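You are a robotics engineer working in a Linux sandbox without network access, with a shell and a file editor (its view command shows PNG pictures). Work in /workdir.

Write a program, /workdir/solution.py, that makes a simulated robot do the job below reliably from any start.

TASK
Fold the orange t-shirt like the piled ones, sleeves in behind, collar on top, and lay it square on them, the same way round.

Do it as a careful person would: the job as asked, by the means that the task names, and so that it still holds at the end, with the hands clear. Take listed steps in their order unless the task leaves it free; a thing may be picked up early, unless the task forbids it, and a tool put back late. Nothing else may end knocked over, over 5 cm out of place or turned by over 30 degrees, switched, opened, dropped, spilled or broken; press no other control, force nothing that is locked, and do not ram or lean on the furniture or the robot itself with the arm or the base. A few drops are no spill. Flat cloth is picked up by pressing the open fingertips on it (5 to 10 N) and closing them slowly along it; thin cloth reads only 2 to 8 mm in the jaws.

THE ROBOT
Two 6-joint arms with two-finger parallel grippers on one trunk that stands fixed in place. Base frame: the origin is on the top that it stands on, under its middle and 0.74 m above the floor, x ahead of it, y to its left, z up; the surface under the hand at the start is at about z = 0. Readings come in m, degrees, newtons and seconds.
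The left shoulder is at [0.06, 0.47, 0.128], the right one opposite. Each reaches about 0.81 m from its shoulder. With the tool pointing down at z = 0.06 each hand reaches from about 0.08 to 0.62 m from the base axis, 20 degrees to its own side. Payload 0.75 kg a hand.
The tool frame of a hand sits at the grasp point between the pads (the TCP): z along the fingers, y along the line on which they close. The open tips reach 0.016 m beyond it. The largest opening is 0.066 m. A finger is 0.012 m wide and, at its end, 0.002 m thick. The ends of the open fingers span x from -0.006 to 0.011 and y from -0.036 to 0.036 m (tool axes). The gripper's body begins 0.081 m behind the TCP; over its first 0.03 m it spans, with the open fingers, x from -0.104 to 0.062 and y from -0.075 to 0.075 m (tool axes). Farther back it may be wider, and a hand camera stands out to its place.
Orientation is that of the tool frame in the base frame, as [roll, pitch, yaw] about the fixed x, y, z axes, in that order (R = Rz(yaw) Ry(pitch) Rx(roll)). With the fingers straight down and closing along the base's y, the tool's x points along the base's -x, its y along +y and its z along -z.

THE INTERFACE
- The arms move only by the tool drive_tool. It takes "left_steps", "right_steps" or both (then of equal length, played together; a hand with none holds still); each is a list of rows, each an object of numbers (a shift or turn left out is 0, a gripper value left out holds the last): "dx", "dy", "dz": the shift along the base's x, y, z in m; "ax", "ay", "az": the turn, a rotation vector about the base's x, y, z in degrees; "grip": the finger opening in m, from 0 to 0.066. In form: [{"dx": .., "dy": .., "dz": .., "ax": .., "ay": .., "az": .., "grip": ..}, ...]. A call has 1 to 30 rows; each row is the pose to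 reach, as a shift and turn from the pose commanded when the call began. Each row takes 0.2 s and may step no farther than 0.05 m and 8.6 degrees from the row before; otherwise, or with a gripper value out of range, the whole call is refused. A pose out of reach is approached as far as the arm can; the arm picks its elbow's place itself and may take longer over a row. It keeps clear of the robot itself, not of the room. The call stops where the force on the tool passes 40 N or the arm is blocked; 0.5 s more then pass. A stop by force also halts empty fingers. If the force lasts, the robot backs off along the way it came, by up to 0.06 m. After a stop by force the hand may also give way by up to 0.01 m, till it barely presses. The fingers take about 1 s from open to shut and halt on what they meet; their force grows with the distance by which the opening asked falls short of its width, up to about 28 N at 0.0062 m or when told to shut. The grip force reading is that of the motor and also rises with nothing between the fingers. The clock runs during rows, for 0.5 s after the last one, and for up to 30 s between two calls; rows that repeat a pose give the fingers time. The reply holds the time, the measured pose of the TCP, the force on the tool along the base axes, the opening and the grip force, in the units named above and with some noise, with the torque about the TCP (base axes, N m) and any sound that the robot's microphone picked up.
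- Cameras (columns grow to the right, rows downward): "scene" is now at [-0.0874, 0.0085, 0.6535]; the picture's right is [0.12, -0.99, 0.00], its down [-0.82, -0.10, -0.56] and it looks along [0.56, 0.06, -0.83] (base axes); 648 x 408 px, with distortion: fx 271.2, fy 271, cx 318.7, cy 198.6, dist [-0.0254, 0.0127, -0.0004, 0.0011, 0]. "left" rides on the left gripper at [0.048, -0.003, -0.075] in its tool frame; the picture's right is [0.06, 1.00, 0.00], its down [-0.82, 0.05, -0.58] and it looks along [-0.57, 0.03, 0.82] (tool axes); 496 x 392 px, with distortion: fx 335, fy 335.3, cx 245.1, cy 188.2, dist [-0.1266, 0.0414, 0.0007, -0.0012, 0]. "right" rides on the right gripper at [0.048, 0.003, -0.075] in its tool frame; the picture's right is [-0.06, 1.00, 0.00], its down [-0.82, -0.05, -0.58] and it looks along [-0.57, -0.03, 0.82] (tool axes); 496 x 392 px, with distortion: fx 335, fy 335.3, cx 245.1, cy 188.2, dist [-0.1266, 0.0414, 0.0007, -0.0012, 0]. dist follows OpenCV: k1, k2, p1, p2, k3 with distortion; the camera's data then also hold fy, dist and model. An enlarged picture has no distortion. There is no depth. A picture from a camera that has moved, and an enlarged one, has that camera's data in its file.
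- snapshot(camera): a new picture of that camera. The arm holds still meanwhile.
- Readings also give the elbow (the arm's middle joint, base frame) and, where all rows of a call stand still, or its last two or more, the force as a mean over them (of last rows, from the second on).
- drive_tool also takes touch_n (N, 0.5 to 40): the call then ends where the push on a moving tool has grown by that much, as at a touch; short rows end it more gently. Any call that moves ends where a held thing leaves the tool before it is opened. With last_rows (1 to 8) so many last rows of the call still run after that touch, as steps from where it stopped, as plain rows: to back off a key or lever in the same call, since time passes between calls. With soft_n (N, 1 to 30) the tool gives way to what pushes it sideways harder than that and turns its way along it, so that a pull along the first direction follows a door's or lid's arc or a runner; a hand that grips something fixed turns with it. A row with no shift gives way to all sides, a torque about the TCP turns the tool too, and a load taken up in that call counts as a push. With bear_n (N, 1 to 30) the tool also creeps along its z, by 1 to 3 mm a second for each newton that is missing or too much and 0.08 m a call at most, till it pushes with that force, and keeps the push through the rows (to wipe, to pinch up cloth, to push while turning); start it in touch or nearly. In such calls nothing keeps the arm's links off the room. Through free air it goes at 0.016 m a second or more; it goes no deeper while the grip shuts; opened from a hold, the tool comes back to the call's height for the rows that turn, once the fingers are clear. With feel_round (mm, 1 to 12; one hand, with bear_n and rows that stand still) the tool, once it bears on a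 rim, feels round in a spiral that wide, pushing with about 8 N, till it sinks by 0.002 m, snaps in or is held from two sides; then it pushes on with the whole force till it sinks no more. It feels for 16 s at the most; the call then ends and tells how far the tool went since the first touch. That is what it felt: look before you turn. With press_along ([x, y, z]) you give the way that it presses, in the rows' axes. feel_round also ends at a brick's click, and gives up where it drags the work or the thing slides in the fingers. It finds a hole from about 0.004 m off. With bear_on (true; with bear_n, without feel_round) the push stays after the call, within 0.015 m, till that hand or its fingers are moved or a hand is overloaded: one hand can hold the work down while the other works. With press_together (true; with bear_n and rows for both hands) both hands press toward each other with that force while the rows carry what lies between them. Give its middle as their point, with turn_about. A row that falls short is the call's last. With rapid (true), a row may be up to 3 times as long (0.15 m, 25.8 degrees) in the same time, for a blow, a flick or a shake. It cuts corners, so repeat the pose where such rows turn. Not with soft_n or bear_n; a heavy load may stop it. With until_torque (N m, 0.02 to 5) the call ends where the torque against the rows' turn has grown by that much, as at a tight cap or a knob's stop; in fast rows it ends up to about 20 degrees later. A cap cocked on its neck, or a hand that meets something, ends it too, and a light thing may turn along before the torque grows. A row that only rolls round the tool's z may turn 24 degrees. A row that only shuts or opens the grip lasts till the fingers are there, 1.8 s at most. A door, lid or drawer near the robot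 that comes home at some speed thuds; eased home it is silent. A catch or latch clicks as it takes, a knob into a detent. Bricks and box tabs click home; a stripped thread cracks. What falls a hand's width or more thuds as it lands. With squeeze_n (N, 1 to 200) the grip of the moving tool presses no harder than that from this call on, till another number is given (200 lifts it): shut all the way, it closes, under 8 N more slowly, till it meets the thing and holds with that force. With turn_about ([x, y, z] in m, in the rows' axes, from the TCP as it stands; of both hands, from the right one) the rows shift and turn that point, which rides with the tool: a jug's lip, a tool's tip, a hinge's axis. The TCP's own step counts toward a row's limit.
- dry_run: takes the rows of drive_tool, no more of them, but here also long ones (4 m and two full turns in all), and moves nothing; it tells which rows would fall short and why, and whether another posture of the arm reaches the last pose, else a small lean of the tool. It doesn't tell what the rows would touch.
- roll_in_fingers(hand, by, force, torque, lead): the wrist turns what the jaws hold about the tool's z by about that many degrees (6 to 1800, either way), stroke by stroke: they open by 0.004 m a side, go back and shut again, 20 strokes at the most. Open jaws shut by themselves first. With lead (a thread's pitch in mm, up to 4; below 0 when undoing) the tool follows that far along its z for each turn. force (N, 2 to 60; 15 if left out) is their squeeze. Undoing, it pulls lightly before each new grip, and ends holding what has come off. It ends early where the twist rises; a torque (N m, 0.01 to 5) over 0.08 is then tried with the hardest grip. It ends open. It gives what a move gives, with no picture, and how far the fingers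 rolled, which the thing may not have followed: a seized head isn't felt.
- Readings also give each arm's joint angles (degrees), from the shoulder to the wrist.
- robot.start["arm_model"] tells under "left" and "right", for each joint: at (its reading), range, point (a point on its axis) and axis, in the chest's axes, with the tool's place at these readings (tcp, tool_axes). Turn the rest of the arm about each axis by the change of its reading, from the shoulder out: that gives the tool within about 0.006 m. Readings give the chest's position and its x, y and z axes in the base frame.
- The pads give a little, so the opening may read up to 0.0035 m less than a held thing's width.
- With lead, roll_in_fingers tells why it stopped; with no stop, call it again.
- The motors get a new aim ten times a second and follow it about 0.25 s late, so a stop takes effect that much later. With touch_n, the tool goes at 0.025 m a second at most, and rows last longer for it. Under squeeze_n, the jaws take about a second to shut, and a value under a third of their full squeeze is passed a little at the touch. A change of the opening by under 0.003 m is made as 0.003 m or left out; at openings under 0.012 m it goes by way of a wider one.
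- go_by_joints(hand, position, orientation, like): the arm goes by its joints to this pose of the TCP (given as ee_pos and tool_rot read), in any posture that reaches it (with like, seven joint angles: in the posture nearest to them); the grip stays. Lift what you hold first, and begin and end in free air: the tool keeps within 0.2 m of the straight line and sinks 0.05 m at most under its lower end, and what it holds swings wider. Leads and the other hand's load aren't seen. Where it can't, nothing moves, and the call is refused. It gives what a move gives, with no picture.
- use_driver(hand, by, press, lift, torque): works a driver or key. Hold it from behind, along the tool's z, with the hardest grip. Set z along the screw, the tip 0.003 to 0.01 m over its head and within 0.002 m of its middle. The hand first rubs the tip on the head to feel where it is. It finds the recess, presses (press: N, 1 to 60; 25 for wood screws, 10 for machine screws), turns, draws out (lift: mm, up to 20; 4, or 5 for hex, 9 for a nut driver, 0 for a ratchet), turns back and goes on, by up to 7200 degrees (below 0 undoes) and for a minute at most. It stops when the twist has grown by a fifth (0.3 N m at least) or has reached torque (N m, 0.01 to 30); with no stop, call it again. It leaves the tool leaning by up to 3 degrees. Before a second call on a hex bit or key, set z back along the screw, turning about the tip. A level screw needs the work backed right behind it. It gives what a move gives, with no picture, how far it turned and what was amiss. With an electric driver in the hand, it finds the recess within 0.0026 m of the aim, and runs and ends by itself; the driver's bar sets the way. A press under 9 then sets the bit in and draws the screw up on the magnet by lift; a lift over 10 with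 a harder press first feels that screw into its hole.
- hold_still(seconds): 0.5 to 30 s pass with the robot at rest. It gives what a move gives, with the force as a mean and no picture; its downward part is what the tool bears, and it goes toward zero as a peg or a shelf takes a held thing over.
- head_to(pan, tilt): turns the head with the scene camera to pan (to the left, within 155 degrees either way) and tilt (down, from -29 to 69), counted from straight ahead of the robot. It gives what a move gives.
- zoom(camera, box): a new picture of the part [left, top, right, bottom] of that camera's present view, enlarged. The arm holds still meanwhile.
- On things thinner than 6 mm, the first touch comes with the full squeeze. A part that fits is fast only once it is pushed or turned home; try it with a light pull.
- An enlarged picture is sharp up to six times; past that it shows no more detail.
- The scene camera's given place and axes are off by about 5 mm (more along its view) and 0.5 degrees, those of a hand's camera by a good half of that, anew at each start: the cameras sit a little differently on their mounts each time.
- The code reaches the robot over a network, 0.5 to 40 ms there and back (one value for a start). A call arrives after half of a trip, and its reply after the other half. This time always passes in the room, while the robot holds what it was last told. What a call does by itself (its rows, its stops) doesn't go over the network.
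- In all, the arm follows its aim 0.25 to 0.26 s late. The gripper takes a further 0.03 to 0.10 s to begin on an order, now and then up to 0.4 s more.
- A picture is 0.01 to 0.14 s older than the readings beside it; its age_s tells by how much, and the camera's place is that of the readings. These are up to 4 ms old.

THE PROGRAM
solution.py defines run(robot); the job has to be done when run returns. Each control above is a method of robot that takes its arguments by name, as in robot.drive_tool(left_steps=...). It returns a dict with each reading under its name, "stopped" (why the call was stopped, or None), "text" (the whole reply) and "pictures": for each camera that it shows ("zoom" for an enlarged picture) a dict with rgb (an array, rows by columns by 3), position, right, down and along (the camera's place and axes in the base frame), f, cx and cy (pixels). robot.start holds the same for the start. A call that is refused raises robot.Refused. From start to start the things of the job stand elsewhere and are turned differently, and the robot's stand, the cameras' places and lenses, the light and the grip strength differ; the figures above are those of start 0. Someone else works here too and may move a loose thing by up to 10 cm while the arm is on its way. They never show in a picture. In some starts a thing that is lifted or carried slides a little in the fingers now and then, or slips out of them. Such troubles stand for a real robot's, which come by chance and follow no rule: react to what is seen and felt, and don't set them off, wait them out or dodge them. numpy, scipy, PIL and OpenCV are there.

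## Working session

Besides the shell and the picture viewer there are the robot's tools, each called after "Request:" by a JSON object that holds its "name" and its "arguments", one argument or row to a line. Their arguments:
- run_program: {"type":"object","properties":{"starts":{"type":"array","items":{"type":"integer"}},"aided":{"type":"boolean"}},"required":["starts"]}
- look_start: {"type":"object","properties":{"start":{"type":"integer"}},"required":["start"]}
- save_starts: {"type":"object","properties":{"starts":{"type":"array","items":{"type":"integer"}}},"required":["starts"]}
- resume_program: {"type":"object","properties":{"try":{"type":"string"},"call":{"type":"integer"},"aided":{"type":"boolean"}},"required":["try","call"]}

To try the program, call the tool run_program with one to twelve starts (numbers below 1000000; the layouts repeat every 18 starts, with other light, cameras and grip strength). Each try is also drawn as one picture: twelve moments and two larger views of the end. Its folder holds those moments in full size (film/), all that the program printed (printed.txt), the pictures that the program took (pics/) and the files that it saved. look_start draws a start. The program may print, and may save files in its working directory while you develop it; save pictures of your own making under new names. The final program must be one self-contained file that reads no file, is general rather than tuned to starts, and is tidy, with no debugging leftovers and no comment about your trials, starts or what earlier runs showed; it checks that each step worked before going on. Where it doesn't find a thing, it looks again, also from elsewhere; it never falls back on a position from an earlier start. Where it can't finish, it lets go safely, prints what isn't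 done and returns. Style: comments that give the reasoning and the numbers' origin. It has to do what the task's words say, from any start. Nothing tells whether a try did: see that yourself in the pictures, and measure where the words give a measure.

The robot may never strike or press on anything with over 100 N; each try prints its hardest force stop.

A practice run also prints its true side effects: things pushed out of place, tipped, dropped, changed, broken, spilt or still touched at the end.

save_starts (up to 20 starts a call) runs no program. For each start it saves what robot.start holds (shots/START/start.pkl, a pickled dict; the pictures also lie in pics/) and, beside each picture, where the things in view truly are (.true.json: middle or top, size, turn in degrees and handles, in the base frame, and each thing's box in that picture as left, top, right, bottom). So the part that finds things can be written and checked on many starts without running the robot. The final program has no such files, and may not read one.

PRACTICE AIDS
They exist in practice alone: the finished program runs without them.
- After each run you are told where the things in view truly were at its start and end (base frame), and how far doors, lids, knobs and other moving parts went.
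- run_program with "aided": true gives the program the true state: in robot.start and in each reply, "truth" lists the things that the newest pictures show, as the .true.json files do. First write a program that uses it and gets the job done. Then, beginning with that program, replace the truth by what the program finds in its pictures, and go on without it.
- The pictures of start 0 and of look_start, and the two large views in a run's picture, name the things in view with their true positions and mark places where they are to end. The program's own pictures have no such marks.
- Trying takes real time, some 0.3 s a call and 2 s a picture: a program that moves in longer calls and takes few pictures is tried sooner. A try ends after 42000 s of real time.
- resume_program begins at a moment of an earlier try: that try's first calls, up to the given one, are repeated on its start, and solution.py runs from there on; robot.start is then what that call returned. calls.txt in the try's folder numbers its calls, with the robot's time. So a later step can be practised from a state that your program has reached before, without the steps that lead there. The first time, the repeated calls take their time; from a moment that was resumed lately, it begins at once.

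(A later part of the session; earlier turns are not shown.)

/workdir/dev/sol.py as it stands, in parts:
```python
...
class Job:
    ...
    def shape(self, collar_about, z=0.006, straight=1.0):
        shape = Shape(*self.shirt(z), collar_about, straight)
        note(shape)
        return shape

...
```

```bash
cd /workdir; for s in 0 1 2 3 4 6 7 8 9 10 17; do echo "=== $s"; grep -vE '^\s*[0-9]+ (drive|snap|head|zoom)' runs/010_start$s/log.txt | cut -c1-220 | tail -14; done; ls runs/010_start11; head -c 1500 runs/010_start0/log.txt
```

```text
=== 0
 42 sleeve.grasp           t=64.4 (2414s) L [126 197  20] Fz 5.7 w 0.0/20 
 43   [left]
Traceback (most recent call last):
  File "solution.py", line 21, in run
    job.first_side(); job.second_side(job.sleeve()); job.line_up(); job.halve(); job.aside(); job.fetch(); job.place(); job.restore()
                                      ~~~~~~~~~~^^
  File "/workdir/dev/sol.py", line 526, in sleeve
    self.grasp({'left': Grip(base + beyond[k] * out, out, deep=deep)}, {'left': yaw})
    ~~~~~~~~~~^^^^^^^^^^^^^^^^^^^^^^^^^^^^^^^^^^^^^^^^^^^^^^^^^^^^^^^^^^^^^^^^^^^^^^^
  File "/workdir/dev/sol.py", line 410, in grasp
    raise Failed('missed')
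sol.Failed: missed

 44   [scene]
=== 1
 87   [left]
 88   [right]
Traceback (most recent call last):
  File "solution.py", line 21, in run
    job.first_side(); job.second_side(job.sleeve()); job.line_up(); job.halve(); job.aside(); job.fetch(); job.place(); job.restore()
                                                                    ~~~~~~~~~^^
  File "/workdir/dev/sol.py", line 592, in halve
    self.grasp(grips, yaws)
    ~~~~~~~~~~^^^^^^^^^^^^^
  File "/workdir/dev/sol.py", line 410, in grasp
    raise Failed('missed')
sol.Failed: missed

 89   [scene]
=== 2
104   [left]
105   [right]
Traceback (most recent call last):
  File "solution.py", line 21, in run
    job.first_side(); job.second_side(job.sleeve()); job.line_up(); job.halve(); job.aside(); job.fetch(); job.place(); job.restore()
                                                                    ~~~~~~~~~^^
  File "/workdir/dev/sol.py", line 592, in halve
    self.grasp(grips, yaws)
    ~~~~~~~~~~^^^^^^^^^^^^^
  File "/workdir/dev/sol.py", line 410, in grasp
    raise Failed('missed')
sol.Failed: missed

106   [scene]
=== 3
147 place.release          t=202.5 (4683s) L [428 -97  68] Fz 0.4 w 34.7/0 | R [ 508 -305   76] Fz 0.4 w 34.5/0 
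148 place.release          t=203.4 (4712s) L [414 -74 114] Fz -0.5 w 34.7/0 | R [ 510 -303  134] Fz -1.5 w 34.5/0 
149 place.park             t=207.2 (4736s) L [240 559 321] Fz -2.6 w 34.7/0 | R [ 242 -558  313] Fz -1.7 w 34.5/0 
150   [zoom]
152   [scene]
pile Frame([ 0.368 -0.233], 14.9) 0.26376146788990823 [([0.36, -0.24, 0.029], 15.0)]
  shove Frame([ 0.368 -0.233], 14.9) Frame([ 0.463 -0.651], 9.8) [-0. -1.] -0.00808936013707087
154 restore.shove          t=214.2 (4762s) R [328 -59  30] Fz 1.1 w 66.0/0 
155 shove.bear             t=215.7 (4804s) R [328 -59  25] Fz 3.4 w 66.0/0 
156 restore.shove          t=221.7 (5023s) R [ 442 -494   28] Fz 4.0 w 66.0/0 
157 restore.shove          t=223.0 (5054s) R [ 439 -470  136] Fz -1.3 w 66.0/0 
158 shove.park             t=225.9 (5059s) R [ 248 -556  308] Fz -0.8 w 66.0/0 
160   [scene]
pile Frame([ 0.463 -0.651], 9.8) 0.5038363171355499 [([0.485, -0.649, 0.029], 21.0), ([0.501, -0.649, 0.009], 18.0)]
=== 4
 42 sleeve.grasp           t=63.2 (2609s) L [137 186  22] Fz 6.3 w 0.0/23 
 43   [left]
Traceback (most recent call last):
  File "solution.py", line 21, in run
    job.first_side(); job.second_side(job.sleeve()); job.line_up(); job.halve(); job.aside(); job.fetch(); job.place(); job.restore()
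                                      ~~~~~~~~~~^^
  File "/workdir/dev/sol.py", line 526, in sleeve
    self.grasp({'left': Grip(base + beyond[k] * out, out, deep=deep)}, {'left': yaw})
    ~~~~~~~~~~^^^^^^^^^^^^^^^^^^^^^^^^^^^^^^^^^^^^^^^^^^^^^^^^^^^^^^^^^^^^^^^^^^^^^^^
  File "/workdir/dev/sol.py", line 410, in grasp
    raise Failed('missed')
sol.Failed: missed

 44   [scene]
=== 6
 62   [left]
 63   [right]
Traceback (most recent call last):
  File "solution.py", line 21, in run
    job.first_side(); job.second_side(job.sleeve()); job.line_up(); job.halve(); job.aside(); job.fetch(); job.place(); job.restore()
                      ~~~~~~~~~~~~~~~^^^^^^^^^^^^^^
  File "/workdir/dev/sol.py", line 544, in second_side
    self.grasp(grips, yaws)
    ~~~~~~~~~~^^^^^^^^^^^^^
  File "/workdir/dev/sol.py", line 410, in grasp
    raise Failed('missed')
sol.Failed: missed

 64   [scene]
=== 7
           ~~~~~~~~~~^^^^^^^^^^^^^^^^^^^^^^^^^^^^^^^^^^^^^
  File "/workdir/dev/sol.py", line 272, in drive
    self.last = self.robot.drive_tool(**{h + '_steps': r for h, r in rows.items()}, **options)
                ~~~~~~~~~~~~~~~~~~~~~^^^^^^^^^^^^^^^^^^^^^^^^^^^^^^^^^^^^^^^^^^^^^^^^^^^^^^^^^
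  File "/workdir/dev/rig.py", line 12, in g
    r=f(**k); s.n+=1
    return self._answer()
           ~~~~~~~~~~~~^^
Refused: the controller broke the call off; the robot may have moved

 17   [scene]
=== 8
 88   [left]
 89   [right]
Traceback (most recent call last):
  File "solution.py", line 21, in run
    job.first_side(); job.second_side(job.sleeve()); job.line_up(); job.halve(); job.aside(); job.fetch(); job.place(); job.restore()
                                                                    ~~~~~~~~~^^
  File "/workdir/dev/sol.py", line 592, in halve
    self.grasp(grips, yaws)
    ~~~~~~~~~~^^^^^^^^^^^^^
  File "/workdir/dev/sol.py", line 410, in grasp
    raise Failed('missed')
sol.Failed: missed

 90   [scene]
=== 9
133   [left]
134   [right]
Traceback (most recent call last):
  File "solution.py", line 21, in run
    job.first_side(); job.second_side(job.sleeve()); job.line_up(); job.halve(); job.aside(); job.fetch(); job.place(); job.restore()
                                                                                                           ~~~~~~~~~^^
  File "/workdir/dev/sol.py", line 650, in place
    self.grasp(grips, {'left': angle - 90, 'right': angle + 90}, P['press'])
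    ~~~~~~~~~~^^^^^^^^^^^^^^^^^^^^^^^^^^^^^^^^^^^^^^^^^^^^^^^^^^^^^^^^^^^^^^
  File "/workdir/dev/sol.py", line 410, in grasp
    raise Failed('missed')
sol.Failed: missed

135   [scene]
=== 10
 88   [left]
 89   [right]
Traceback (most recent call last):
  File "solution.py", line 21, in run
    job.first_side(); job.second_side(job.sleeve()); job.line_up(); job.halve(); job.aside(); job.fetch(); job.place(); job.restore()
                                                                    ~~~~~~~~~^^
  File "/workdir/dev/sol.py", line 592, in halve
    self.grasp(grips, yaws)
    ~~~~~~~~~~^^^^^^^^^^^^^
  File "/workdir/dev/sol.py", line 410, in grasp
    raise Failed('missed')
sol.Failed: missed

 90   [scene]
=== 17
 24 first_side.grasp       t=39.8 (1716s) R [332 -72  22] Fz 8.5 w 0.0/19 
 25   [right]
Traceback (most recent call last):
  File "solution.py", line 21, in run
    job.first_side(); job.second_side(job.sleeve()); job.line_up(); job.halve(); job.aside(); job.fetch(); job.place(); job.restore()
    ~~~~~~~~~~~~~~^^
  File "/workdir/dev/sol.py", line 494, in first_side
    self.grasp({'right': Grip(loose.world((0.045, -0.094)), unit(loose.angle - 96), unit(loose.angle - 6))}, {'right': loose.angle - 6})
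    ~~~~~~~~~~^^^^^^^^^^^^^^^^^^^^^^^^^^^^^^^^^^^^^^^^^^^^^^^^^^^^^^^^^^^^^^^^^^^^^^^^^^^^^^^^^^^^^^^^^^^^^^^^^^^^^^^^^^^^^^^^^^^^^^^^^^
  File "/workdir/dev/sol.py", line 410, in grasp
    raise Failed('missed')
sol.Failed: missed

 26   [scene]
log.txt
pics
printed.txt
solution.py
{'pinch_n': 2.0, 'pinch_w': 0.04, 'pinch_bear': True, 'stop': 0.14, 'far_u': 0.31, 'apex': 0.38, 'back': 0.19, 'span': 0.6, 'lean': 10, 'flip': 0.125, 'top_pull': 1.05, 'hem_deep': 0.02, 'short': 0.015, 'deep': 0.04, 'sweep': 0.0, 'press': 6}
  1 park                   t=2.8 (8s) L [238 558 299] Fz -1.9 w 66.1/0 | R [ 237 -557  303] Fz -1.4 w 66.1/0 
  3   [scene]
pile Frame([ 0.385 -0.595], -8.9) 1.0 [([0.38, -0.591, 0.029], -9.0), ([0.394, -0.602, 0.009], -11.0)]
  5   [scene]
loose Frame([ 0.233 -0.177], -18.9) 1.0
  6 first_side.slide       t=8.7 (29s) L [390 179  75] Fz -0.4 w 11.9/0 | R [ 270 -179   72] Fz -0.3 w 11.5/0 
  7 first_side.slide       t=9.7 (49s) L [395 167  31] Fz 0.9 w 11.9/0 | R [ 277 -164   32] Fz 0.8 w 11.5/0 
  8 slide.bear             t=11.2 (205s) L [395 166  24] Fz 2.9 w 11.9/0 | R [ 277 -164   26] Fz 2.0 w 11.5/0 
  9 first_side.slide       t=13.4 (470s) L [459 356  22] Fz 5.9 w 11.9/0 | R [345  29  25] Fz 5.0 w 11.5/0 
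 10 slide.park             t=17.3 (567s) L [245 567 298] Fz -0.5 w 11.9/0 | R [ 241 -552  296] Fz -1.6 w 11.5/0 
 11   [scene]
loose Frame([0.297 0.017], -19.0) 1.0
 12 first_side.take_shoulder t=20.7 (579s) L [309  39  66] Fz -1.0 w 39.8/0 
 13 first_side.take_shoulder t=21.6 (593s) L [314  33  34] Fz 1.9 w 39.8/0 
 14 take_shoulder.bear     t=23.3 (686s) L [314  33  26] Fz 1.7 w 39.8/0 
 15 first_side.take_shoulder t=28.9 (1122s) L [315  34  23] Fz 2.3 w 3.1/10 
 16   [left]
  pinch 2.0 0.0031
 17 first_side.carry       t=30.9 (1
```

```bash
cd /workdir; cat dev/sheet.py dev/grid.py dev/after.py; sed -n 30,80p runs/010_start0/log.txt | cut -c1-200; ls runs/010_start0/pics
```

```text
import sys,glob,cv2,numpy as np
# sheet.py run [cols] [width] [filters...]
run=glob.glob(f'/workdir/runs/{sys.argv[1]}')[0]; cols=int(sys.argv[2]); w=int(sys.argv[3]); fl=sys.argv[4:]
fs=sorted(glob.glob(run+'/pics/*.png'))
def ok(f):
    b=f.split('/')[-1]; n=int(b.split('_')[0])
    if not fl: return n>0
    for a in fl:
        if '-' in a:
            lo,hi=a.split('-')
            if int(lo)<=n<=int(hi): return True
        elif a.isdigit():
            if n==int(a): return True
        elif a in b: return True
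    return False
fs=[f for f in fs if ok(f)]
h=int(w*0.66); ims=[]
for f in fs:
    im=cv2.imread(f); s=min(w/im.shape[1],h/im.shape[0]); im=cv2.resize(im,None,fx=s,fy=s,interpolation=cv2.INTER_AREA)[:h,:w]
    im=cv2.copyMakeBorder(im,0,h-im.shape[0],0,w-im.shape[1],0); cv2.putText(im,f.split('/')[-1][:-4],(3,14),0,0.5,(255,0,0),2); ims.append(im)
while len(ims)%cols: ims.append(np.zeros_like(ims[0]))
cv2.imwrite('/workdir/view/s.png',np.vstack([np.hstack(ims[i:i+cols]) for i in range(0,len(ims),cols)]))
import sys,glob,cv2,numpy as np,re
# grid.py runno width filter idx,idx,... [starts]: one row per start, chosen pictures (python indices among those matching filter)
no,w,fl=sys.argv[1],int(sys.argv[2]),sys.argv[3].split(','); idx=[int(i) for i in sys.argv[4].split(',')] if sys.argv[4]!='all' else None
runs=sorted(glob.glob(f'/workdir/runs/{no}_*'),key=lambda r:int(re.findall(r'start(\d+)',r)[0]))
if len(sys.argv)>5: runs=[r for r in runs if re.findall(r'start(\d+)',r)[0] in sys.argv[5].split(',')]
h=int(w*0.64); rows=[]
for r in runs:
    fs=[f for f in sorted(glob.glob(r+'/pics/*.png')) if any(a in f.split('/')[-1] for a in fl) and not f.split('/')[-1].startswith('000')]
    if idx: fs=[fs[i] if -len(fs)<=i<len(fs) else None for i in idx]
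    ims=[]
    for f in fs:
        if f is None: ims.append(np.zeros((h,w,3),np.uint8)); continue
        im=cv2.imread(f); s=min(w/im.shape[1],h/im.shape[0]); im=cv2.resize(im,None,fx=s,fy=s,interpolation=cv2.INTER_AREA)[:h,:w]
        im=cv2.copyMakeBorder(im,0,h-im.shape[0],0,w-im.shape[1],0); cv2.putText(im,re.findall(r'start(\d+)',r)[0]+':'+f.split('/')[-1][:3],(3,14),0,0.5,(255,0,0),2); ims.append(im)
    if ims: rows.append(np.hstack(ims))
W=max(r.shape[1] for r in rows)
cv2.imwrite('/workdir/view/g.png',np.vstack([cv2.copyMakeBorder(r,0,0,0,W-r.shape[1],0) for r in rows]))
import sys,glob,re
sys.path.insert(0,'/workdir/dev')
from util import *
# after.py runno starts|all cols res x0 x1 y0 y1 [which]: top views of the scene pictures that a Shape line follows
no=sys.argv[1]; runs=sorted(glob.glob(f'/workdir/runs/{no}_*'),key=lambda r:int(re.findall(r'start(\d+)',r)[0]))
if sys.argv[2]!='all': runs=[r for r in runs if re.findall(r'start(\d+)',r)[0] in sys.argv[2].split(',')]
cols=int(sys.argv[3]); res,x0,x1,y0,y1=map(float,sys.argv[4:9]); ims=[]
which=[int(i) for i in sys.argv[9].split(',')] if len(sys.argv)>9 else None
for r in runs:
    L=open(r+'/log.txt').read().split('\n'); fs=[f for f in sorted(glob.glob(r+'/pics/*_scene.png')) if not f.split('/')[-1].startswith('000')]
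    k=-2 if no=='007' else -1; sel=[]
    for i,l in enumerate(L):
        if '[scene]' in l:
            k+=1
            if any(x.startswith(('Shape','SEE')) for x in L[i+1:i+2]): sel.append(fs[k])
    if which: sel=[sel[i] for i in which if -len(sel)<=i<len(sel)]
    for f in sel:
        im=top(load(f),0.006,(x0,x1),(y0,y1),res); cv2.putText(im,re.findall(r'start(\d+)',r)[0]+':'+f.split('/')[-1][:3],(30,34),0,0.6,(255,0,0),2); ims.append(im)
while len(ims)%cols: ims.append(np.zeros_like(ims[0]))
cv2.imwrite('/workdir/view/t.png',np.vstack([np.hstack(ims[i:i+cols]) for i in range(0,len(ims),cols)]))
 26   [right]
 27 first_side.carry       t=45.6 (1931s) L [572 296 557] Fz -2.7 w 2.7/9 | R [ 575 -296  581] Fz -3.1 w 2.0/28 
 28   [scene]
 29 first_side.carry       t=49.8 (2048s) L [182 308 164] Fz 0.0 w 2.3/8 | R [ 144 -304  167] Fz 1.0 w 2.0/28 
 30   [scene]
 31 first_side.carry       t=51.5 (2098s) L [199 300  38] Fz 1.2 w 2.3/8 | R [ 231 -302   38] Fz 2.0 w 2.0/28 
 32   [scene]
 33 first_side.release     t=52.6 (2138s) L [198 301  37] Fz 0.4 w 35.5/0 | R [ 231 -303   35] Fz 1.7 w 34.9/0 
 34 first_side.release     t=53.6 (2179s) L [197 304  98] Fz -1.3 w 35.5/0 | R [ 230 -304   96] Fz -1.3 w 34.9/0 
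 35 first_side.park        t=56.8 (2188s) L [238 557 304] Fz -1.7 w 35.5/0 | R [ 242 -554  303] Fz -2.4 w 34.9/0 
 36   [scene]
Shape Frame([0.365 0.025], 0.7) length 0.693 widths 0.450 0.405 collar->low 0.189 ->high 0.260 notch 0.018 area 0.291
  sleeve sticks out 0.03883856913217027 at 0.10391207955877058
 37 sleeve.grasp           t=60.1 (2199s) L [131 221  68] Fz 0.8 w 32.4/0 
 38   [left]
  aim left 0.00499999999999997 None
 39 sleeve.grasp           t=61.1 (2217s) L [123 207  39] Fz 1.2 w 32.4/0 
 40 sleeve.grasp           t=61.9 (2264s) L [124 198  23] Fz 0.7 w 32.4/0 
 41 grasp.bear             t=63.2 (2353s) L [125 197  20] Fz 8.5 w 32.2/0 
 42 sleeve.grasp           t=64.4 (2414s) L [126 197  20] Fz 5.7 w 0.0/20 
 43   [left]
Traceback (most recent call last):
  File "solution.py", line 21, in run
    job.first_side(); job.second_side(job.sleeve()); job.line_up(); job.halve(); job.aside(); job.fetch(); job.place(); job.restore()
                                      ~~~~~~~~~~^^
  File "/workdir/dev/sol.py", line 526, in sleeve
    self.grasp({'left': Grip(base + beyond[k] * out, out, deep=deep)}, {'left': yaw})
    ~~~~~~~~~~^^^^^^^^^^^^^^^^^^^^^^^^^^^^^^^^^^^^^^^^^^^^^^^^^^^^^^^^^^^^^^^^^^^^^^^
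  File "/workdir/dev/sol.py", line 410, in grasp
    raise Failed('missed')
sol.Failed: missed

 44   [scene]
000_left.json
000_left.png
000_right.json
000_right.png
000_scene.json
000_scene.png
003_scene.json
003_scene.png
005_scene.json
005_scene.png
013_scene.json
013_scene.png
020_left.json
020_left.png
022_scene.json
022_scene.png
024_right.json
024_right.png
031_right.json
031_right.png
034_scene.json
034_scene.png
036_scene.json
036_scene.png
038_scene.json
038_scene.png
043_scene.json
043_scene.png
045_left.json
045_left.png
051_left.json
051_left.png
052_scene.json
052_scene.png
```

```bash
cd /workdir; cat runs/010_start11/log.txt | cut -c1-200 | tail -8; cat runs/010_start11/printed.txt | tail; echo; tail -32 runs/010_start7/log.txt | cut -c1-200
```

```text
  9 first_side.slide       t=13.4 (430s) L [460 361  22] Fz 5.4 w 12.1/0 | R [346  23  21] Fz 5.1 w 12.4/0 
 10 slide.park             t=17.1 (539s) L [244 566 301] Fz -1.6 w 12.4/0 | R [ 235 -549  297] Fz -1.6 w 12.4/0 
 11   [scene]
loose Frame([0.3   0.007], -18.5) 1.0
 12 first_side.take_shoulder t=20.6 (549s) L [312  32  65] Fz 0.0 w 40.3/0 
 13 first_side.take_shoulder t=21.5 (556s) L [314  23  34] Fz 1.2 w 40.3/0 
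 14 take_shoulder.bear     t=23.2 (661s) L [314  23  24] Fz 0.9 w 40.3/0 
 15 take_shoulder.bear     t=24.4 (730s) L [314  23  21] Fz 1.8 w 40.3/0 

 12   [scene]
loose Frame([0.3   0.015], -18.9) 1.0
 13 first_side.take_shoulder t=22.3 (709s) L [310  35  65] Fz -0.6 w 40.1/0 
 14 first_side.take_shoulder t=23.2 (715s) L [319  32  34] Fz 0.6 w 40.1/0 
 15 take_shoulder.bear     t=25.0 (789s) L [319  32  26] Fz 0.9 w 40.1/0 
 16 take_shoulder.bear     t=26.1 (861s) L [319  32  23] Fz 1.7 w 40.1/0 
Traceback (most recent call last):
  File "solution.py", line 21, in run
    job.first_side(); job.second_side(job.sleeve()); job.line_up(); job.halve(); job.aside(); job.fetch(); job.place(); job.restore()
    ~~~~~~~~~~~~~~^^
  File "/workdir/dev/sol.py", line 492, in first_side
    self.take_shoulder(loose)
    ~~~~~~~~~~~~~~~~~~^^^^^^^
  File "/workdir/dev/sol.py", line 477, in take_shoulder
    arms.still(['left'], [{'grip': 0.0}], **(dict(bear_n=force, press_along=[0, 0, -1]) if P['pinch_bear'] else {}))
    ~~~~~~~~~~^^^^^^^^^^^^^^^^^^^^^^^^^^^^^^^^^^^^^^^^^^^^^^^^^^^^^^^^^^^^^^^^^^^^^^^^^^^^^^^^^^^^^^^^^^^^^^^^^^^^^^
  File "/workdir/dev/sol.py", line 276, in still
    return self.drive({h: rows for h in hands}, **options)
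           ~~~~~~~~~~^^^^^^^^^^^^^^^^^^^^^^^^^^^^^^^^^^^^^
  File "/workdir/dev/sol.py", line 272, in drive
    self.last = self.robot.drive_tool(**{h + '_steps': r for h, r in rows.items()}, **options)
                ~~~~~~~~~~~~~~~~~~~~~^^^^^^^^^^^^^^^^^^^^^^^^^^^^^^^^^^^^^^^^^^^^^^^^^^^^^^^^^
  File "/workdir/dev/rig.py", line 12, in g
    r=f(**k); s.n+=1
Refused: the controller broke the call off; the robot may have moved

 17   [scene]
```

```bash
cd /workdir; grep -h -A3 'take_shoulder t' runs/010_start*/log.txt | grep -E 'take_shoulder|pinch' | awk '{print}' | cut -c1-120 | head -70; python dev/grid.py 010 400 left,scene -4,-3,-2,-1 0,4
```

```text
 12 first_side.take_shoulder t=20.7 (579s) L [309  39  66] Fz -1.0 w 39.8/0 
 13 first_side.take_shoulder t=21.6 (593s) L [314  33  34] Fz 1.9 w 39.8/0 
 14 take_shoulder.bear     t=23.3 (686s) L [314  33  26] Fz 1.7 w 39.8/0 
 15 first_side.take_shoulder t=28.9 (1122s) L [315  34  23] Fz 2.3 w 3.1/10 
  pinch 2.0 0.0031
 13 first_side.take_shoulder t=21.3 (703s) L [312  37  66] Fz 0.0 w 39.8/0 
 14 first_side.take_shoulder t=22.2 (714s) L [319  31  34] Fz 1.6 w 39.8/0 
 15 take_shoulder.bear     t=23.9 (796s) L [320  30  26] Fz 0.5 w 39.8/0 
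 16 take_shoulder.bear     t=25.0 (874s) L [320  30  22] Fz 4.2 w 39.8/0 
 17 first_side.take_shoulder t=26.9 (1056s) L [320  30  22] Fz 5.1 w 3.5/27 
  pinch 2.0 0.0035
 13 first_side.take_shoulder t=22.5 (711s) L [311  32  65] Fz -0.1 w 40.0/0 
 14 first_side.take_shoulder t=23.4 (722s) L [321  27  32] Fz 0.9 w 40.0/0 
 15 take_shoulder.bear     t=25.2 (790s) L [320  27  23] Fz 5.9 w 40.0/0 
 16 first_side.take_shoulder t=27.1 (970s) L [320  27  22] Fz 3.7 w 3.5/26 
  pinch 2.0 0.0035
 12 first_side.take_shoulder t=20.6 (549s) L [312  32  65] Fz 0.0 w 40.3/0 
 13 first_side.take_shoulder t=21.5 (556s) L [314  23  34] Fz 1.2 w 40.3/0 
 14 take_shoulder.bear     t=23.2 (661s) L [314  23  24] Fz 0.9 w 40.3/0 
 15 take_shoulder.bear     t=24.4 (730s) L [314  23  21] Fz 1.8 w 40.3/0 
 12 first_side.take_shoulder t=21.7 (671s) L [320  34  66] Fz -0.7 w 40.3/0 
 13 first_side.take_shoulder t=22.7 (683s) L [329  26  33] Fz 1.5 w 40.3/0 
 14 take_shoulder.bear     t=24.4 (770s) L [329  26  24] Fz 2.0 w 40.3/0 
 15 first_side.take_shoulder t=29.9 (1207s) L [329  26  21] Fz 3.9 w 4.6/7 
  pinch 2.0 0.0046
 12 first_side.take_shoulder t=20.5 (556s) L [307  26  65] Fz -0.3 w 39.8/0 
 13 first_side.take_shoulder t=21.4 (577s) L [316  18  35] Fz 0.5 w 39.8/0 
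 14 take_shoulder.bear     t=23.1 (700s) L [316  18  26] Fz 2.4 w 39.8/0 
 15 first_side.take_shoulder t=28.6 (1110s) L [316  18  24] Fz 0.3 w 0.0/0 
  pinch 2.0 0.0
 17 first_side.take_shoulder t=29.9 (1221s) L [316  18  23] Fz 0.6 w 39.8/0 
 18 first_side.take_shoulder t=30.6 (1288s) L [313  23  26] Fz -0.7 w 40.0/0 
 19 first_side.take_shoulder t=31.4 (1349s) L [314  19  32] Fz -0.8 w 40.0/0 
 20 take_shoulder.bear     t=33.0 (1450s) L [315  18  28] Fz 0.9 w 40.0/0 
 21 take_shoulder.bear     t=34.2 (1491s) L [316  18  25] Fz 0.9 w 40.0/0 
 22 take_shoulder.bear     t=35.3 (1540s) L [316  17  24] Fz 1.5 w 40.0/0 
 24 first_side.take_shoulder t=41.9 (1931s) L [317  17  20] Fz 5.3 w 5.0/9 
  pinch 3.0 0.005
 26 first_side.take_shoulder t=43.0 (1996s) L [315  16  20] Fz 6.2 w 39.4/0 
 27 first_side.take_shoulder t=43.7 (2032s) L [313  20  23] Fz -1.6 w 39.8/0 
 28 first_side.take_shoulder t=44.4 (2062s) L [312  23  25] Fz -1.3 w 39.8/0 
 29 take_shoulder.bear     t=46.1 (2137s) L [314  20  26] Fz 0.0 w 39.8/0 
 30 take_shoulder.bear     t=47.2 (2190s) L [315  20  24] Fz 0.6 w 39.8/0 
 31 take_shoulder.bear     t=48.3 (2284s) L [315  19  24] Fz 0.1 w 39.8/0 
 33 first_side.take_shoulder t=51.5 (2578s) L [316  19  21] Fz 0.5 w 3.4/33 
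  pinch 2.0 0.0034
 12 first_side.take_shoulder t=21.8 (694s) L [314  35  67] Fz -0.6 w 39.5/0 
 13 first_side.take_shoulder t=22.8 (711s) L [320  26  33] Fz 0.6 w 39.5/0 
 14 take_shoulder.bear     t=24.5 (797s) L [320  26  25] Fz 2.4 w 39.5/0 
 15 first_side.take_shoulder t=30.0 (1294s) L [321  27  24] Fz 4.5 w 4.2/7 
  pinch 2.0 0.0042
 13 first_side.take_shoulder t=21.5 (632s) L [307  34  68] Fz -0.6 w 40.3/0 
 14 first_side.take_shoulder t=22.4 (652s) L [317  26  31] Fz 1.0 w 40.3/0 
 15 take_shoulder.bear     t=24.1 (754s) L [318  24  26] Fz 1.4 w 40.3/0 
 16 first_side.take_shoulder t=29.7 (1239s) L [318  24  24] Fz 3.3 w 4.1/12 
  pinch 2.0 0.0041
 12 first_side.take_shoulder t=20.7 (561s) L [311  35  65] Fz -0.5 w 40.3/0 
 13 first_side.take_shoulder t=21.7 (579s) L [320  27  34] Fz 2.1 w 40.3/0 
 14 take_shoulder.bear     t=23.4 (707s) L [320  27  27] Fz 0.9 w 40.3/0 
 15 take_shoulder.bear     t=24.6 (783s) L [320  27  25] Fz 2.2 w 40.3/0 
 16 first_side.take_shoulder t=30.1 (1250s) L [320  27  24] Fz 4.3 w 4.2/11 
  pinch 2.0 0.0042
 13 first_side.take_shoulder t=22.3 (709s) L [310  35  65] Fz -0.6 w 40.1/0 
 14 first_side.take_shoulder t=23.2 (715s) L [319  32  34] Fz 0.6 w 40.1/0 
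 15 take_shoulder.bear     t=25.0 (789s) L [319  32  26] Fz 0.9 w 40.1/0 
 16 take_shoulder.bear     t=26.1 (861s) L [319  32  23] Fz 1.7 w 40.1/0 
 13 first_side.take_shoulder t=22.8 (772s) L [311  31  64] Fz 0.6 w 39.4/0 
 14 first_side.take_shoulder t=23.7 (775s) L [319  25  34] Fz 0.0 w 39.4/0 
 15 take_shoulder.bear     t=25.4 (864s) L [319  24  26] Fz 0.9 w 39.4/0 
 16 take_shoulder.bear     t=26.6 (968s) L [319  24  22] Fz 1.0 w 39.4/0 
```

View /workdir/view/g.png

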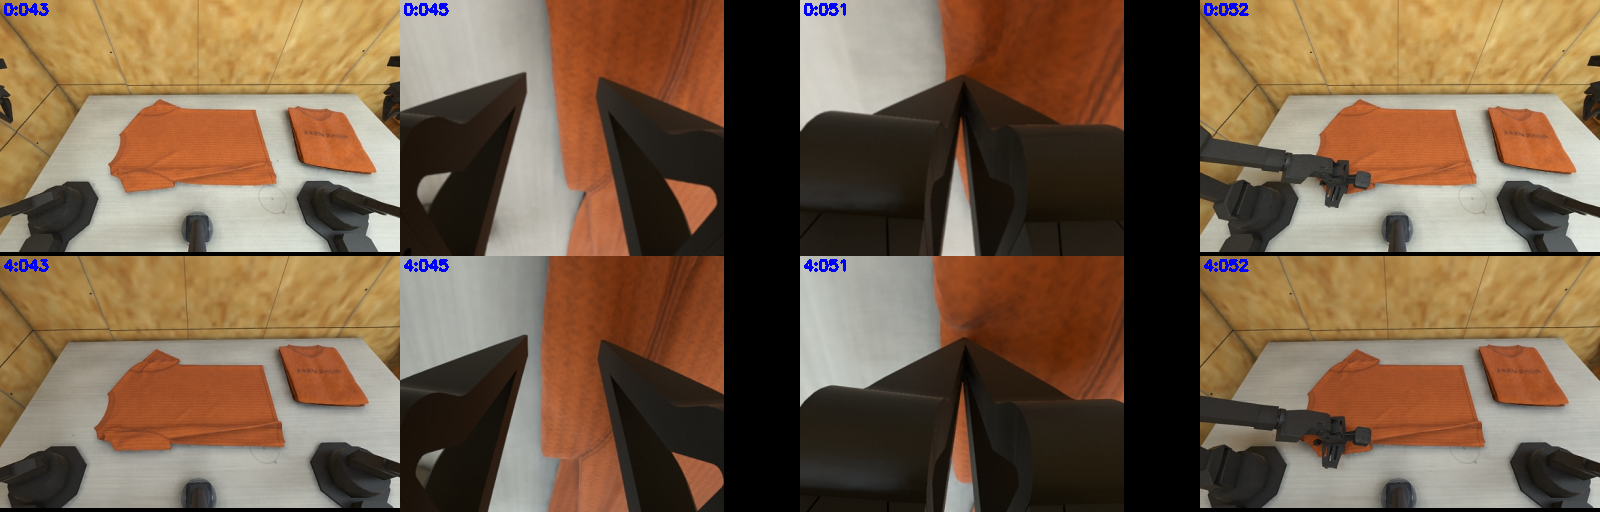

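```bash
cd /workdir; python dev/grid.py 010 320 left,right,scene -6,-5,-4,-3,-2,-1 1,2,8,10,6,9; for s in 1 2 8 10 6 9 17; do echo == $s; grep -B12 Traceback runs/010_start$s/log.txt | grep -v '\[left\]\|\[right\]$' | cut -c1-160; done
```

```text
== 1
Shape Frame([0.325 0.261], -3.7) length 0.686 widths 0.273 0.273 collar->low 0.138 ->high 0.135 notch 0.016 area 0.184
 80 halve.grasp            t=110.5 (3292s) L [169 -69  60] Fz 0.9 w 38.1/0 | R [436 -87  59] Fz 1.1 w 38.2/0 
  aim left -0.007000000000000041 0.003999999999999948
  aim right -0.009000000000000043 0.010999999999999954
 83 halve.grasp            t=111.4 (3305s) L [193 -70  44] Fz 2.6 w 38.1/0 | R [412 -81  28] Fz -1.8 w 38.2/0 
 84 halve.grasp            t=112.5 (3333s) L [194 -75  30] Fz 13.5 w 38.1/0 | R [417 -81  19] Fz -8.4 w 38.1/0 
 85 grasp.bear             t=113.9 (3371s) L [193 -72  28] Fz 5.9 w 38.1/0 | R [420 -78  18] Fz 5.5 w 37.8/0 
 86 halve.grasp            t=115.8 (3419s) L [192 -72  28] Fz 6.7 w 0.0/21 | R [420 -76  19] Fz 5.3 w 0.0/22 
Traceback (most recent call last):
== 2
 96 halve.grasp            t=134.3 (4052s) L [168 -69  62] Fz 0.6 w 38.1/0 | R [428 -90  59] Fz 1.5 w 38.1/0 
  aim left -3.469446951953614e-17 -0.009000000000000064
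  aim right 0.005999999999999971 0.02699999999999997
 99 halve.grasp            t=135.6 (4065s) L [194 -78  39] Fz 0.5 w 38.1/0 | R [ 423 -105   28] Fz -2.8 w 38.1/0 
100 halve.grasp            t=136.5 (4086s) L [198 -86  32] Fz 9.3 w 38.1/0 | R [ 430 -106   25] Fz -8.1 w 38.1/0 
101 grasp.bear             t=137.8 (4114s) L [198 -84  26] Fz 2.6 w 38.1/0 | R [ 432 -104   19] Fz -0.7 w 38.1/0 
102 grasp.bear             t=138.9 (4140s) L [197 -83  22] Fz 4.7 w 38.1/0 | R [ 432 -103   15] Fz 8.2 w 38.1/0 
103 halve.grasp            t=140.4 (4175s) L [199 -82  22] Fz 4.8 w 0.0/26 | R [ 434 -102   16] Fz 4.3 w 0.0/26 
Traceback (most recent call last):
== 8
Shape Frame([0.323 0.255], -4.0) length 0.685 widths 0.263 0.262 collar->low 0.128 ->high 0.135 notch 0.019 area 0.177
 81 halve.grasp            t=113.8 (3359s) L [171 -74  60] Fz 1.1 w 38.2/0 | R [427 -89  62] Fz 1.3 w 38.1/0 
  aim left 0.005999999999999971 0.012999999999999956
  aim right 0.001999999999999967 0.024999999999999967
 84 halve.grasp            t=114.8 (3370s) L [185 -81  41] Fz 0.1 w 38.2/0 | R [414 -95  29] Fz -0.7 w 38.1/0 
 85 halve.grasp            t=115.8 (3393s) L [186 -88  26] Fz 8.5 w 38.2/0 | R [419 -95  18] Fz -4.1 w 38.1/0 
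 86 grasp.bear             t=117.1 (3420s) L [186 -88  24] Fz 3.0 w 38.2/0 | R [421 -94  18] Fz 4.8 w 37.7/0 
 87 halve.grasp            t=119.0 (3456s) L [187 -88  24] Fz 5.8 w 0.0/25 | R [422 -92  18] Fz 5.3 w 2.2/33 
Traceback (most recent call last):
== 10
 80 halve.grasp            t=115.5 (3203s) L [163 -74  60] Fz 1.3 w 38.1/0 | R [441 -94  60] Fz 0.5 w 38.1/0 
  aim left 0.003999999999999969 0.03799999999999998
  aim right 0.0009999999999999662 0.006999999999999951
 83 halve.grasp            t=116.6 (3220s) L [163 -76  43] Fz 1.3 w 38.1/0 | R [404 -88  29] Fz -0.3 w 38.1/0 
 84 halve.grasp            t=117.5 (3248s) L [164 -77  22] Fz 1.6 w 38.1/0 | R [408 -88  22] Fz 0.0 w 38.1/0 
 85 grasp.bear             t=118.9 (3282s) L [165 -78  18] Fz 13.4 w 38.6/2 | R [409 -87  18] Fz 0.8 w 38.1/0 
 86 grasp.bear             t=120.0 (3315s) L [165 -78  18] Fz 7.3 w 38.1/0 | R [410 -86  15] Fz 2.6 w 38.1/0 
 87 halve.grasp            t=121.6 (3359s) L [167 -77  19] Fz 6.5 w 2.2/26 | R [411 -86  15] Fz 6.2 w 0.0/20 
Traceback (most recent call last):
== 6
  aim left -0.0010000000000000356 None
  aim right -0.0010000000000000356 0.013999999999999957
 56 second_side.grasp      t=81.6 (2898s) L [601 240  39] Fz -0.1 w 44.1/0 | R [ 529 -310   41] Fz 0.5 w 43.7/0 
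 57 second_side.grasp      t=82.5 (2907s) L [606 234  25] Fz 1.3 w 44.1/0 | R [ 538 -308   24] Fz 1.5 w 43.7/0 
 58 grasp.bear             t=83.9 (2936s) L [607 234  21] Fz 7.1 w 44.1/0 | R [ 539 -308   19] Fz 10.2 w 44.1/1 
 59 grasp.bear             t=85.0 (2965s) L [607 234  21] Fz 9.0 w 44.1/0 | R [ 539 -308   19] Fz 8.0 w 43.7/0 
 60 grasp.bear             t=86.2 (2992s) L [607 234  21] Fz 6.3 w 44.1/0 | R [ 538 -308   20] Fz 4.9 w 43.7/0 
 61 second_side.grasp      t=88.1 (3044s) L [604 227  21] Fz 6.5 w 3.0/33 | R [ 538 -306   18] Fz 8.9 w 0.0/24 
Traceback (most recent call last):
== 9
  goal {'left': array([0.0956994 , 0.11218317]), 'right': array([ 0.10572957, -0.11248064])} 0.28377296946190655
126 place.grasp            t=181.2 (4260s) L [318 362  58] Fz 1.1 w 58.4/0 | R [188 103  58] Fz 0.7 w 58.0/0 
  aim left 0.010999999999999975 0.025999999999999968
  aim right 0.010999999999999975 None
129 place.grasp            t=182.4 (4278s) L [301 349  43] Fz 0.3 w 58.4/0 | R [194 141  39] Fz 0.4 w 58.0/0 
130 place.grasp            t=183.5 (4304s) L [302 348  23] Fz 3.1 w 58.3/0 | R [198 146  26] Fz 3.3 w 58.0/0 
131 grasp.bear             t=184.8 (4342s) L [303 347  22] Fz 9.8 w 57.8/0 | R [198 147  24] Fz 6.4 w 58.0/0 
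132 place.grasp            t=187.0 (4402s) L [302 347  19] Fz 12.2 w 0.0/18 | R [210 144  24] Fz 6.2 w 4.0/26 
Traceback (most recent call last):
== 17
  pinch 2.0 0.0046
 17 first_side.carry       t=32.1 (1383s) L [332 141 164] Fz 0.2 w 4.6/7 
 18   [scene]
 19 first_side.grasp       t=35.0 (1483s) R [313 -81  59] Fz 1.1 w 44.5/0 
  aim right -0.013000000000000046 0.012999999999999956
 21 first_side.grasp       t=36.0 (1519s) R [325 -82  41] Fz 0.2 w 44.5/0 
 22 first_side.grasp       t=37.0 (1552s) R [330 -75  23] Fz 6.0 w 44.1/0 
 23 grasp.bear             t=38.3 (1611s) R [331 -75  23] Fz 5.6 w 44.1/0 
 24 first_side.grasp       t=39.8 (1716s) R [332 -72  22] Fz 8.5 w 0.0/19 
Traceback (most recent call last):
```

View /workdir/view/g.png

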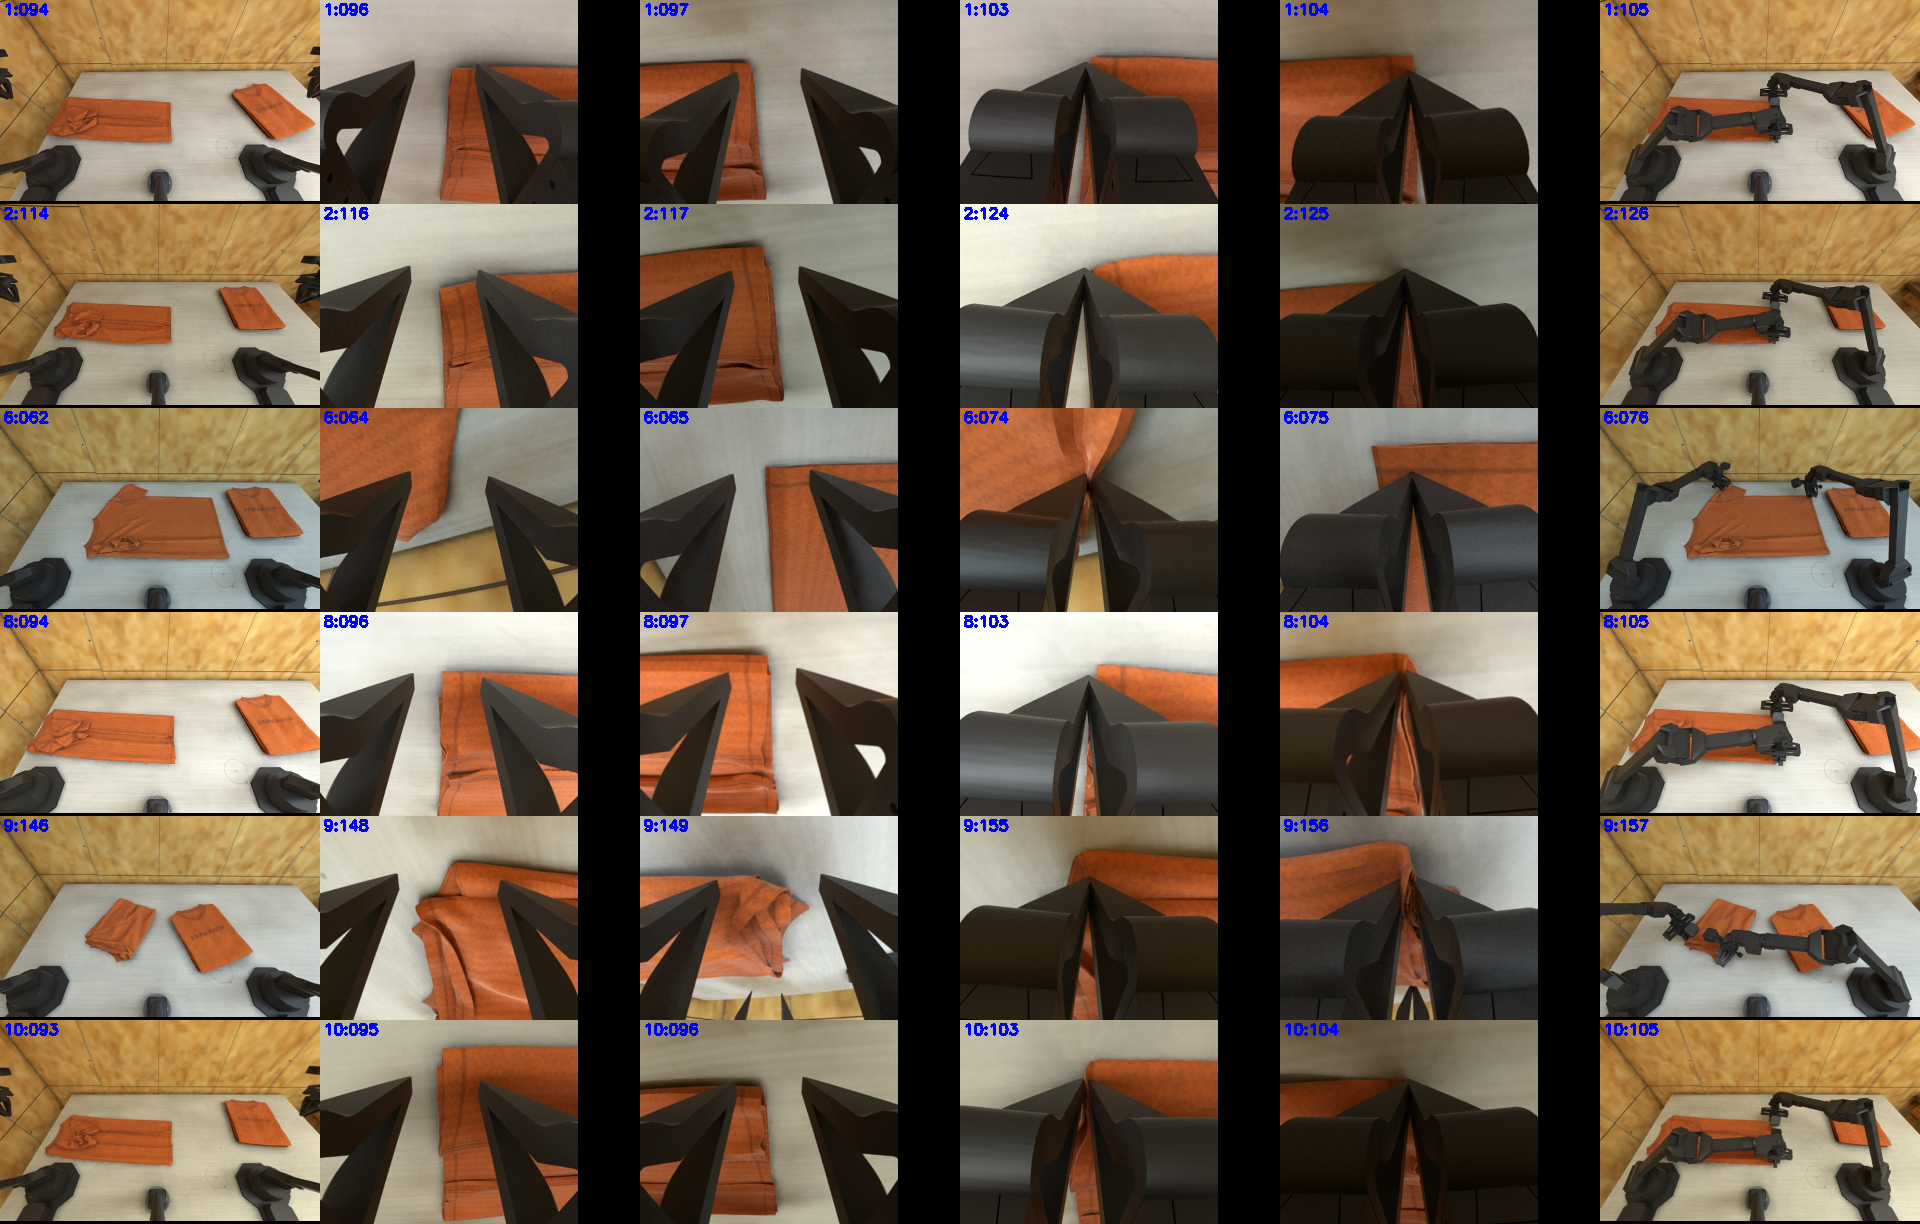

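```bash
cd /workdir; ls runs/010_start1/film; python - <<'E'
import cv2,glob,numpy as np
fs=sorted(glob.glob('runs/010_start1/film/*'))
for f in fs[-3:]: print(f,cv2.imread(f).shape)
im=cv2.imread('runs/010_start1/film.png'); print(im.shape)
h=im.shape[0]
cv2.imwrite('view/a.png',im[int(h*0.55):])
E
```

```text
00_0s.png
01_11s.png
02_24s.png
03_35s.png
04_47s.png
05_54s.png
06_66s.png
07_76s.png
08_84s.png
09_92s.png
10_105s.png
11_116s.png
runs/010_start1/film/09_92s.png (400, 640, 3)
runs/010_start1/film/10_105s.png (400, 640, 3)
runs/010_start1/film/11_116s.png (400, 640, 3)
(1000, 1280, 3)
```

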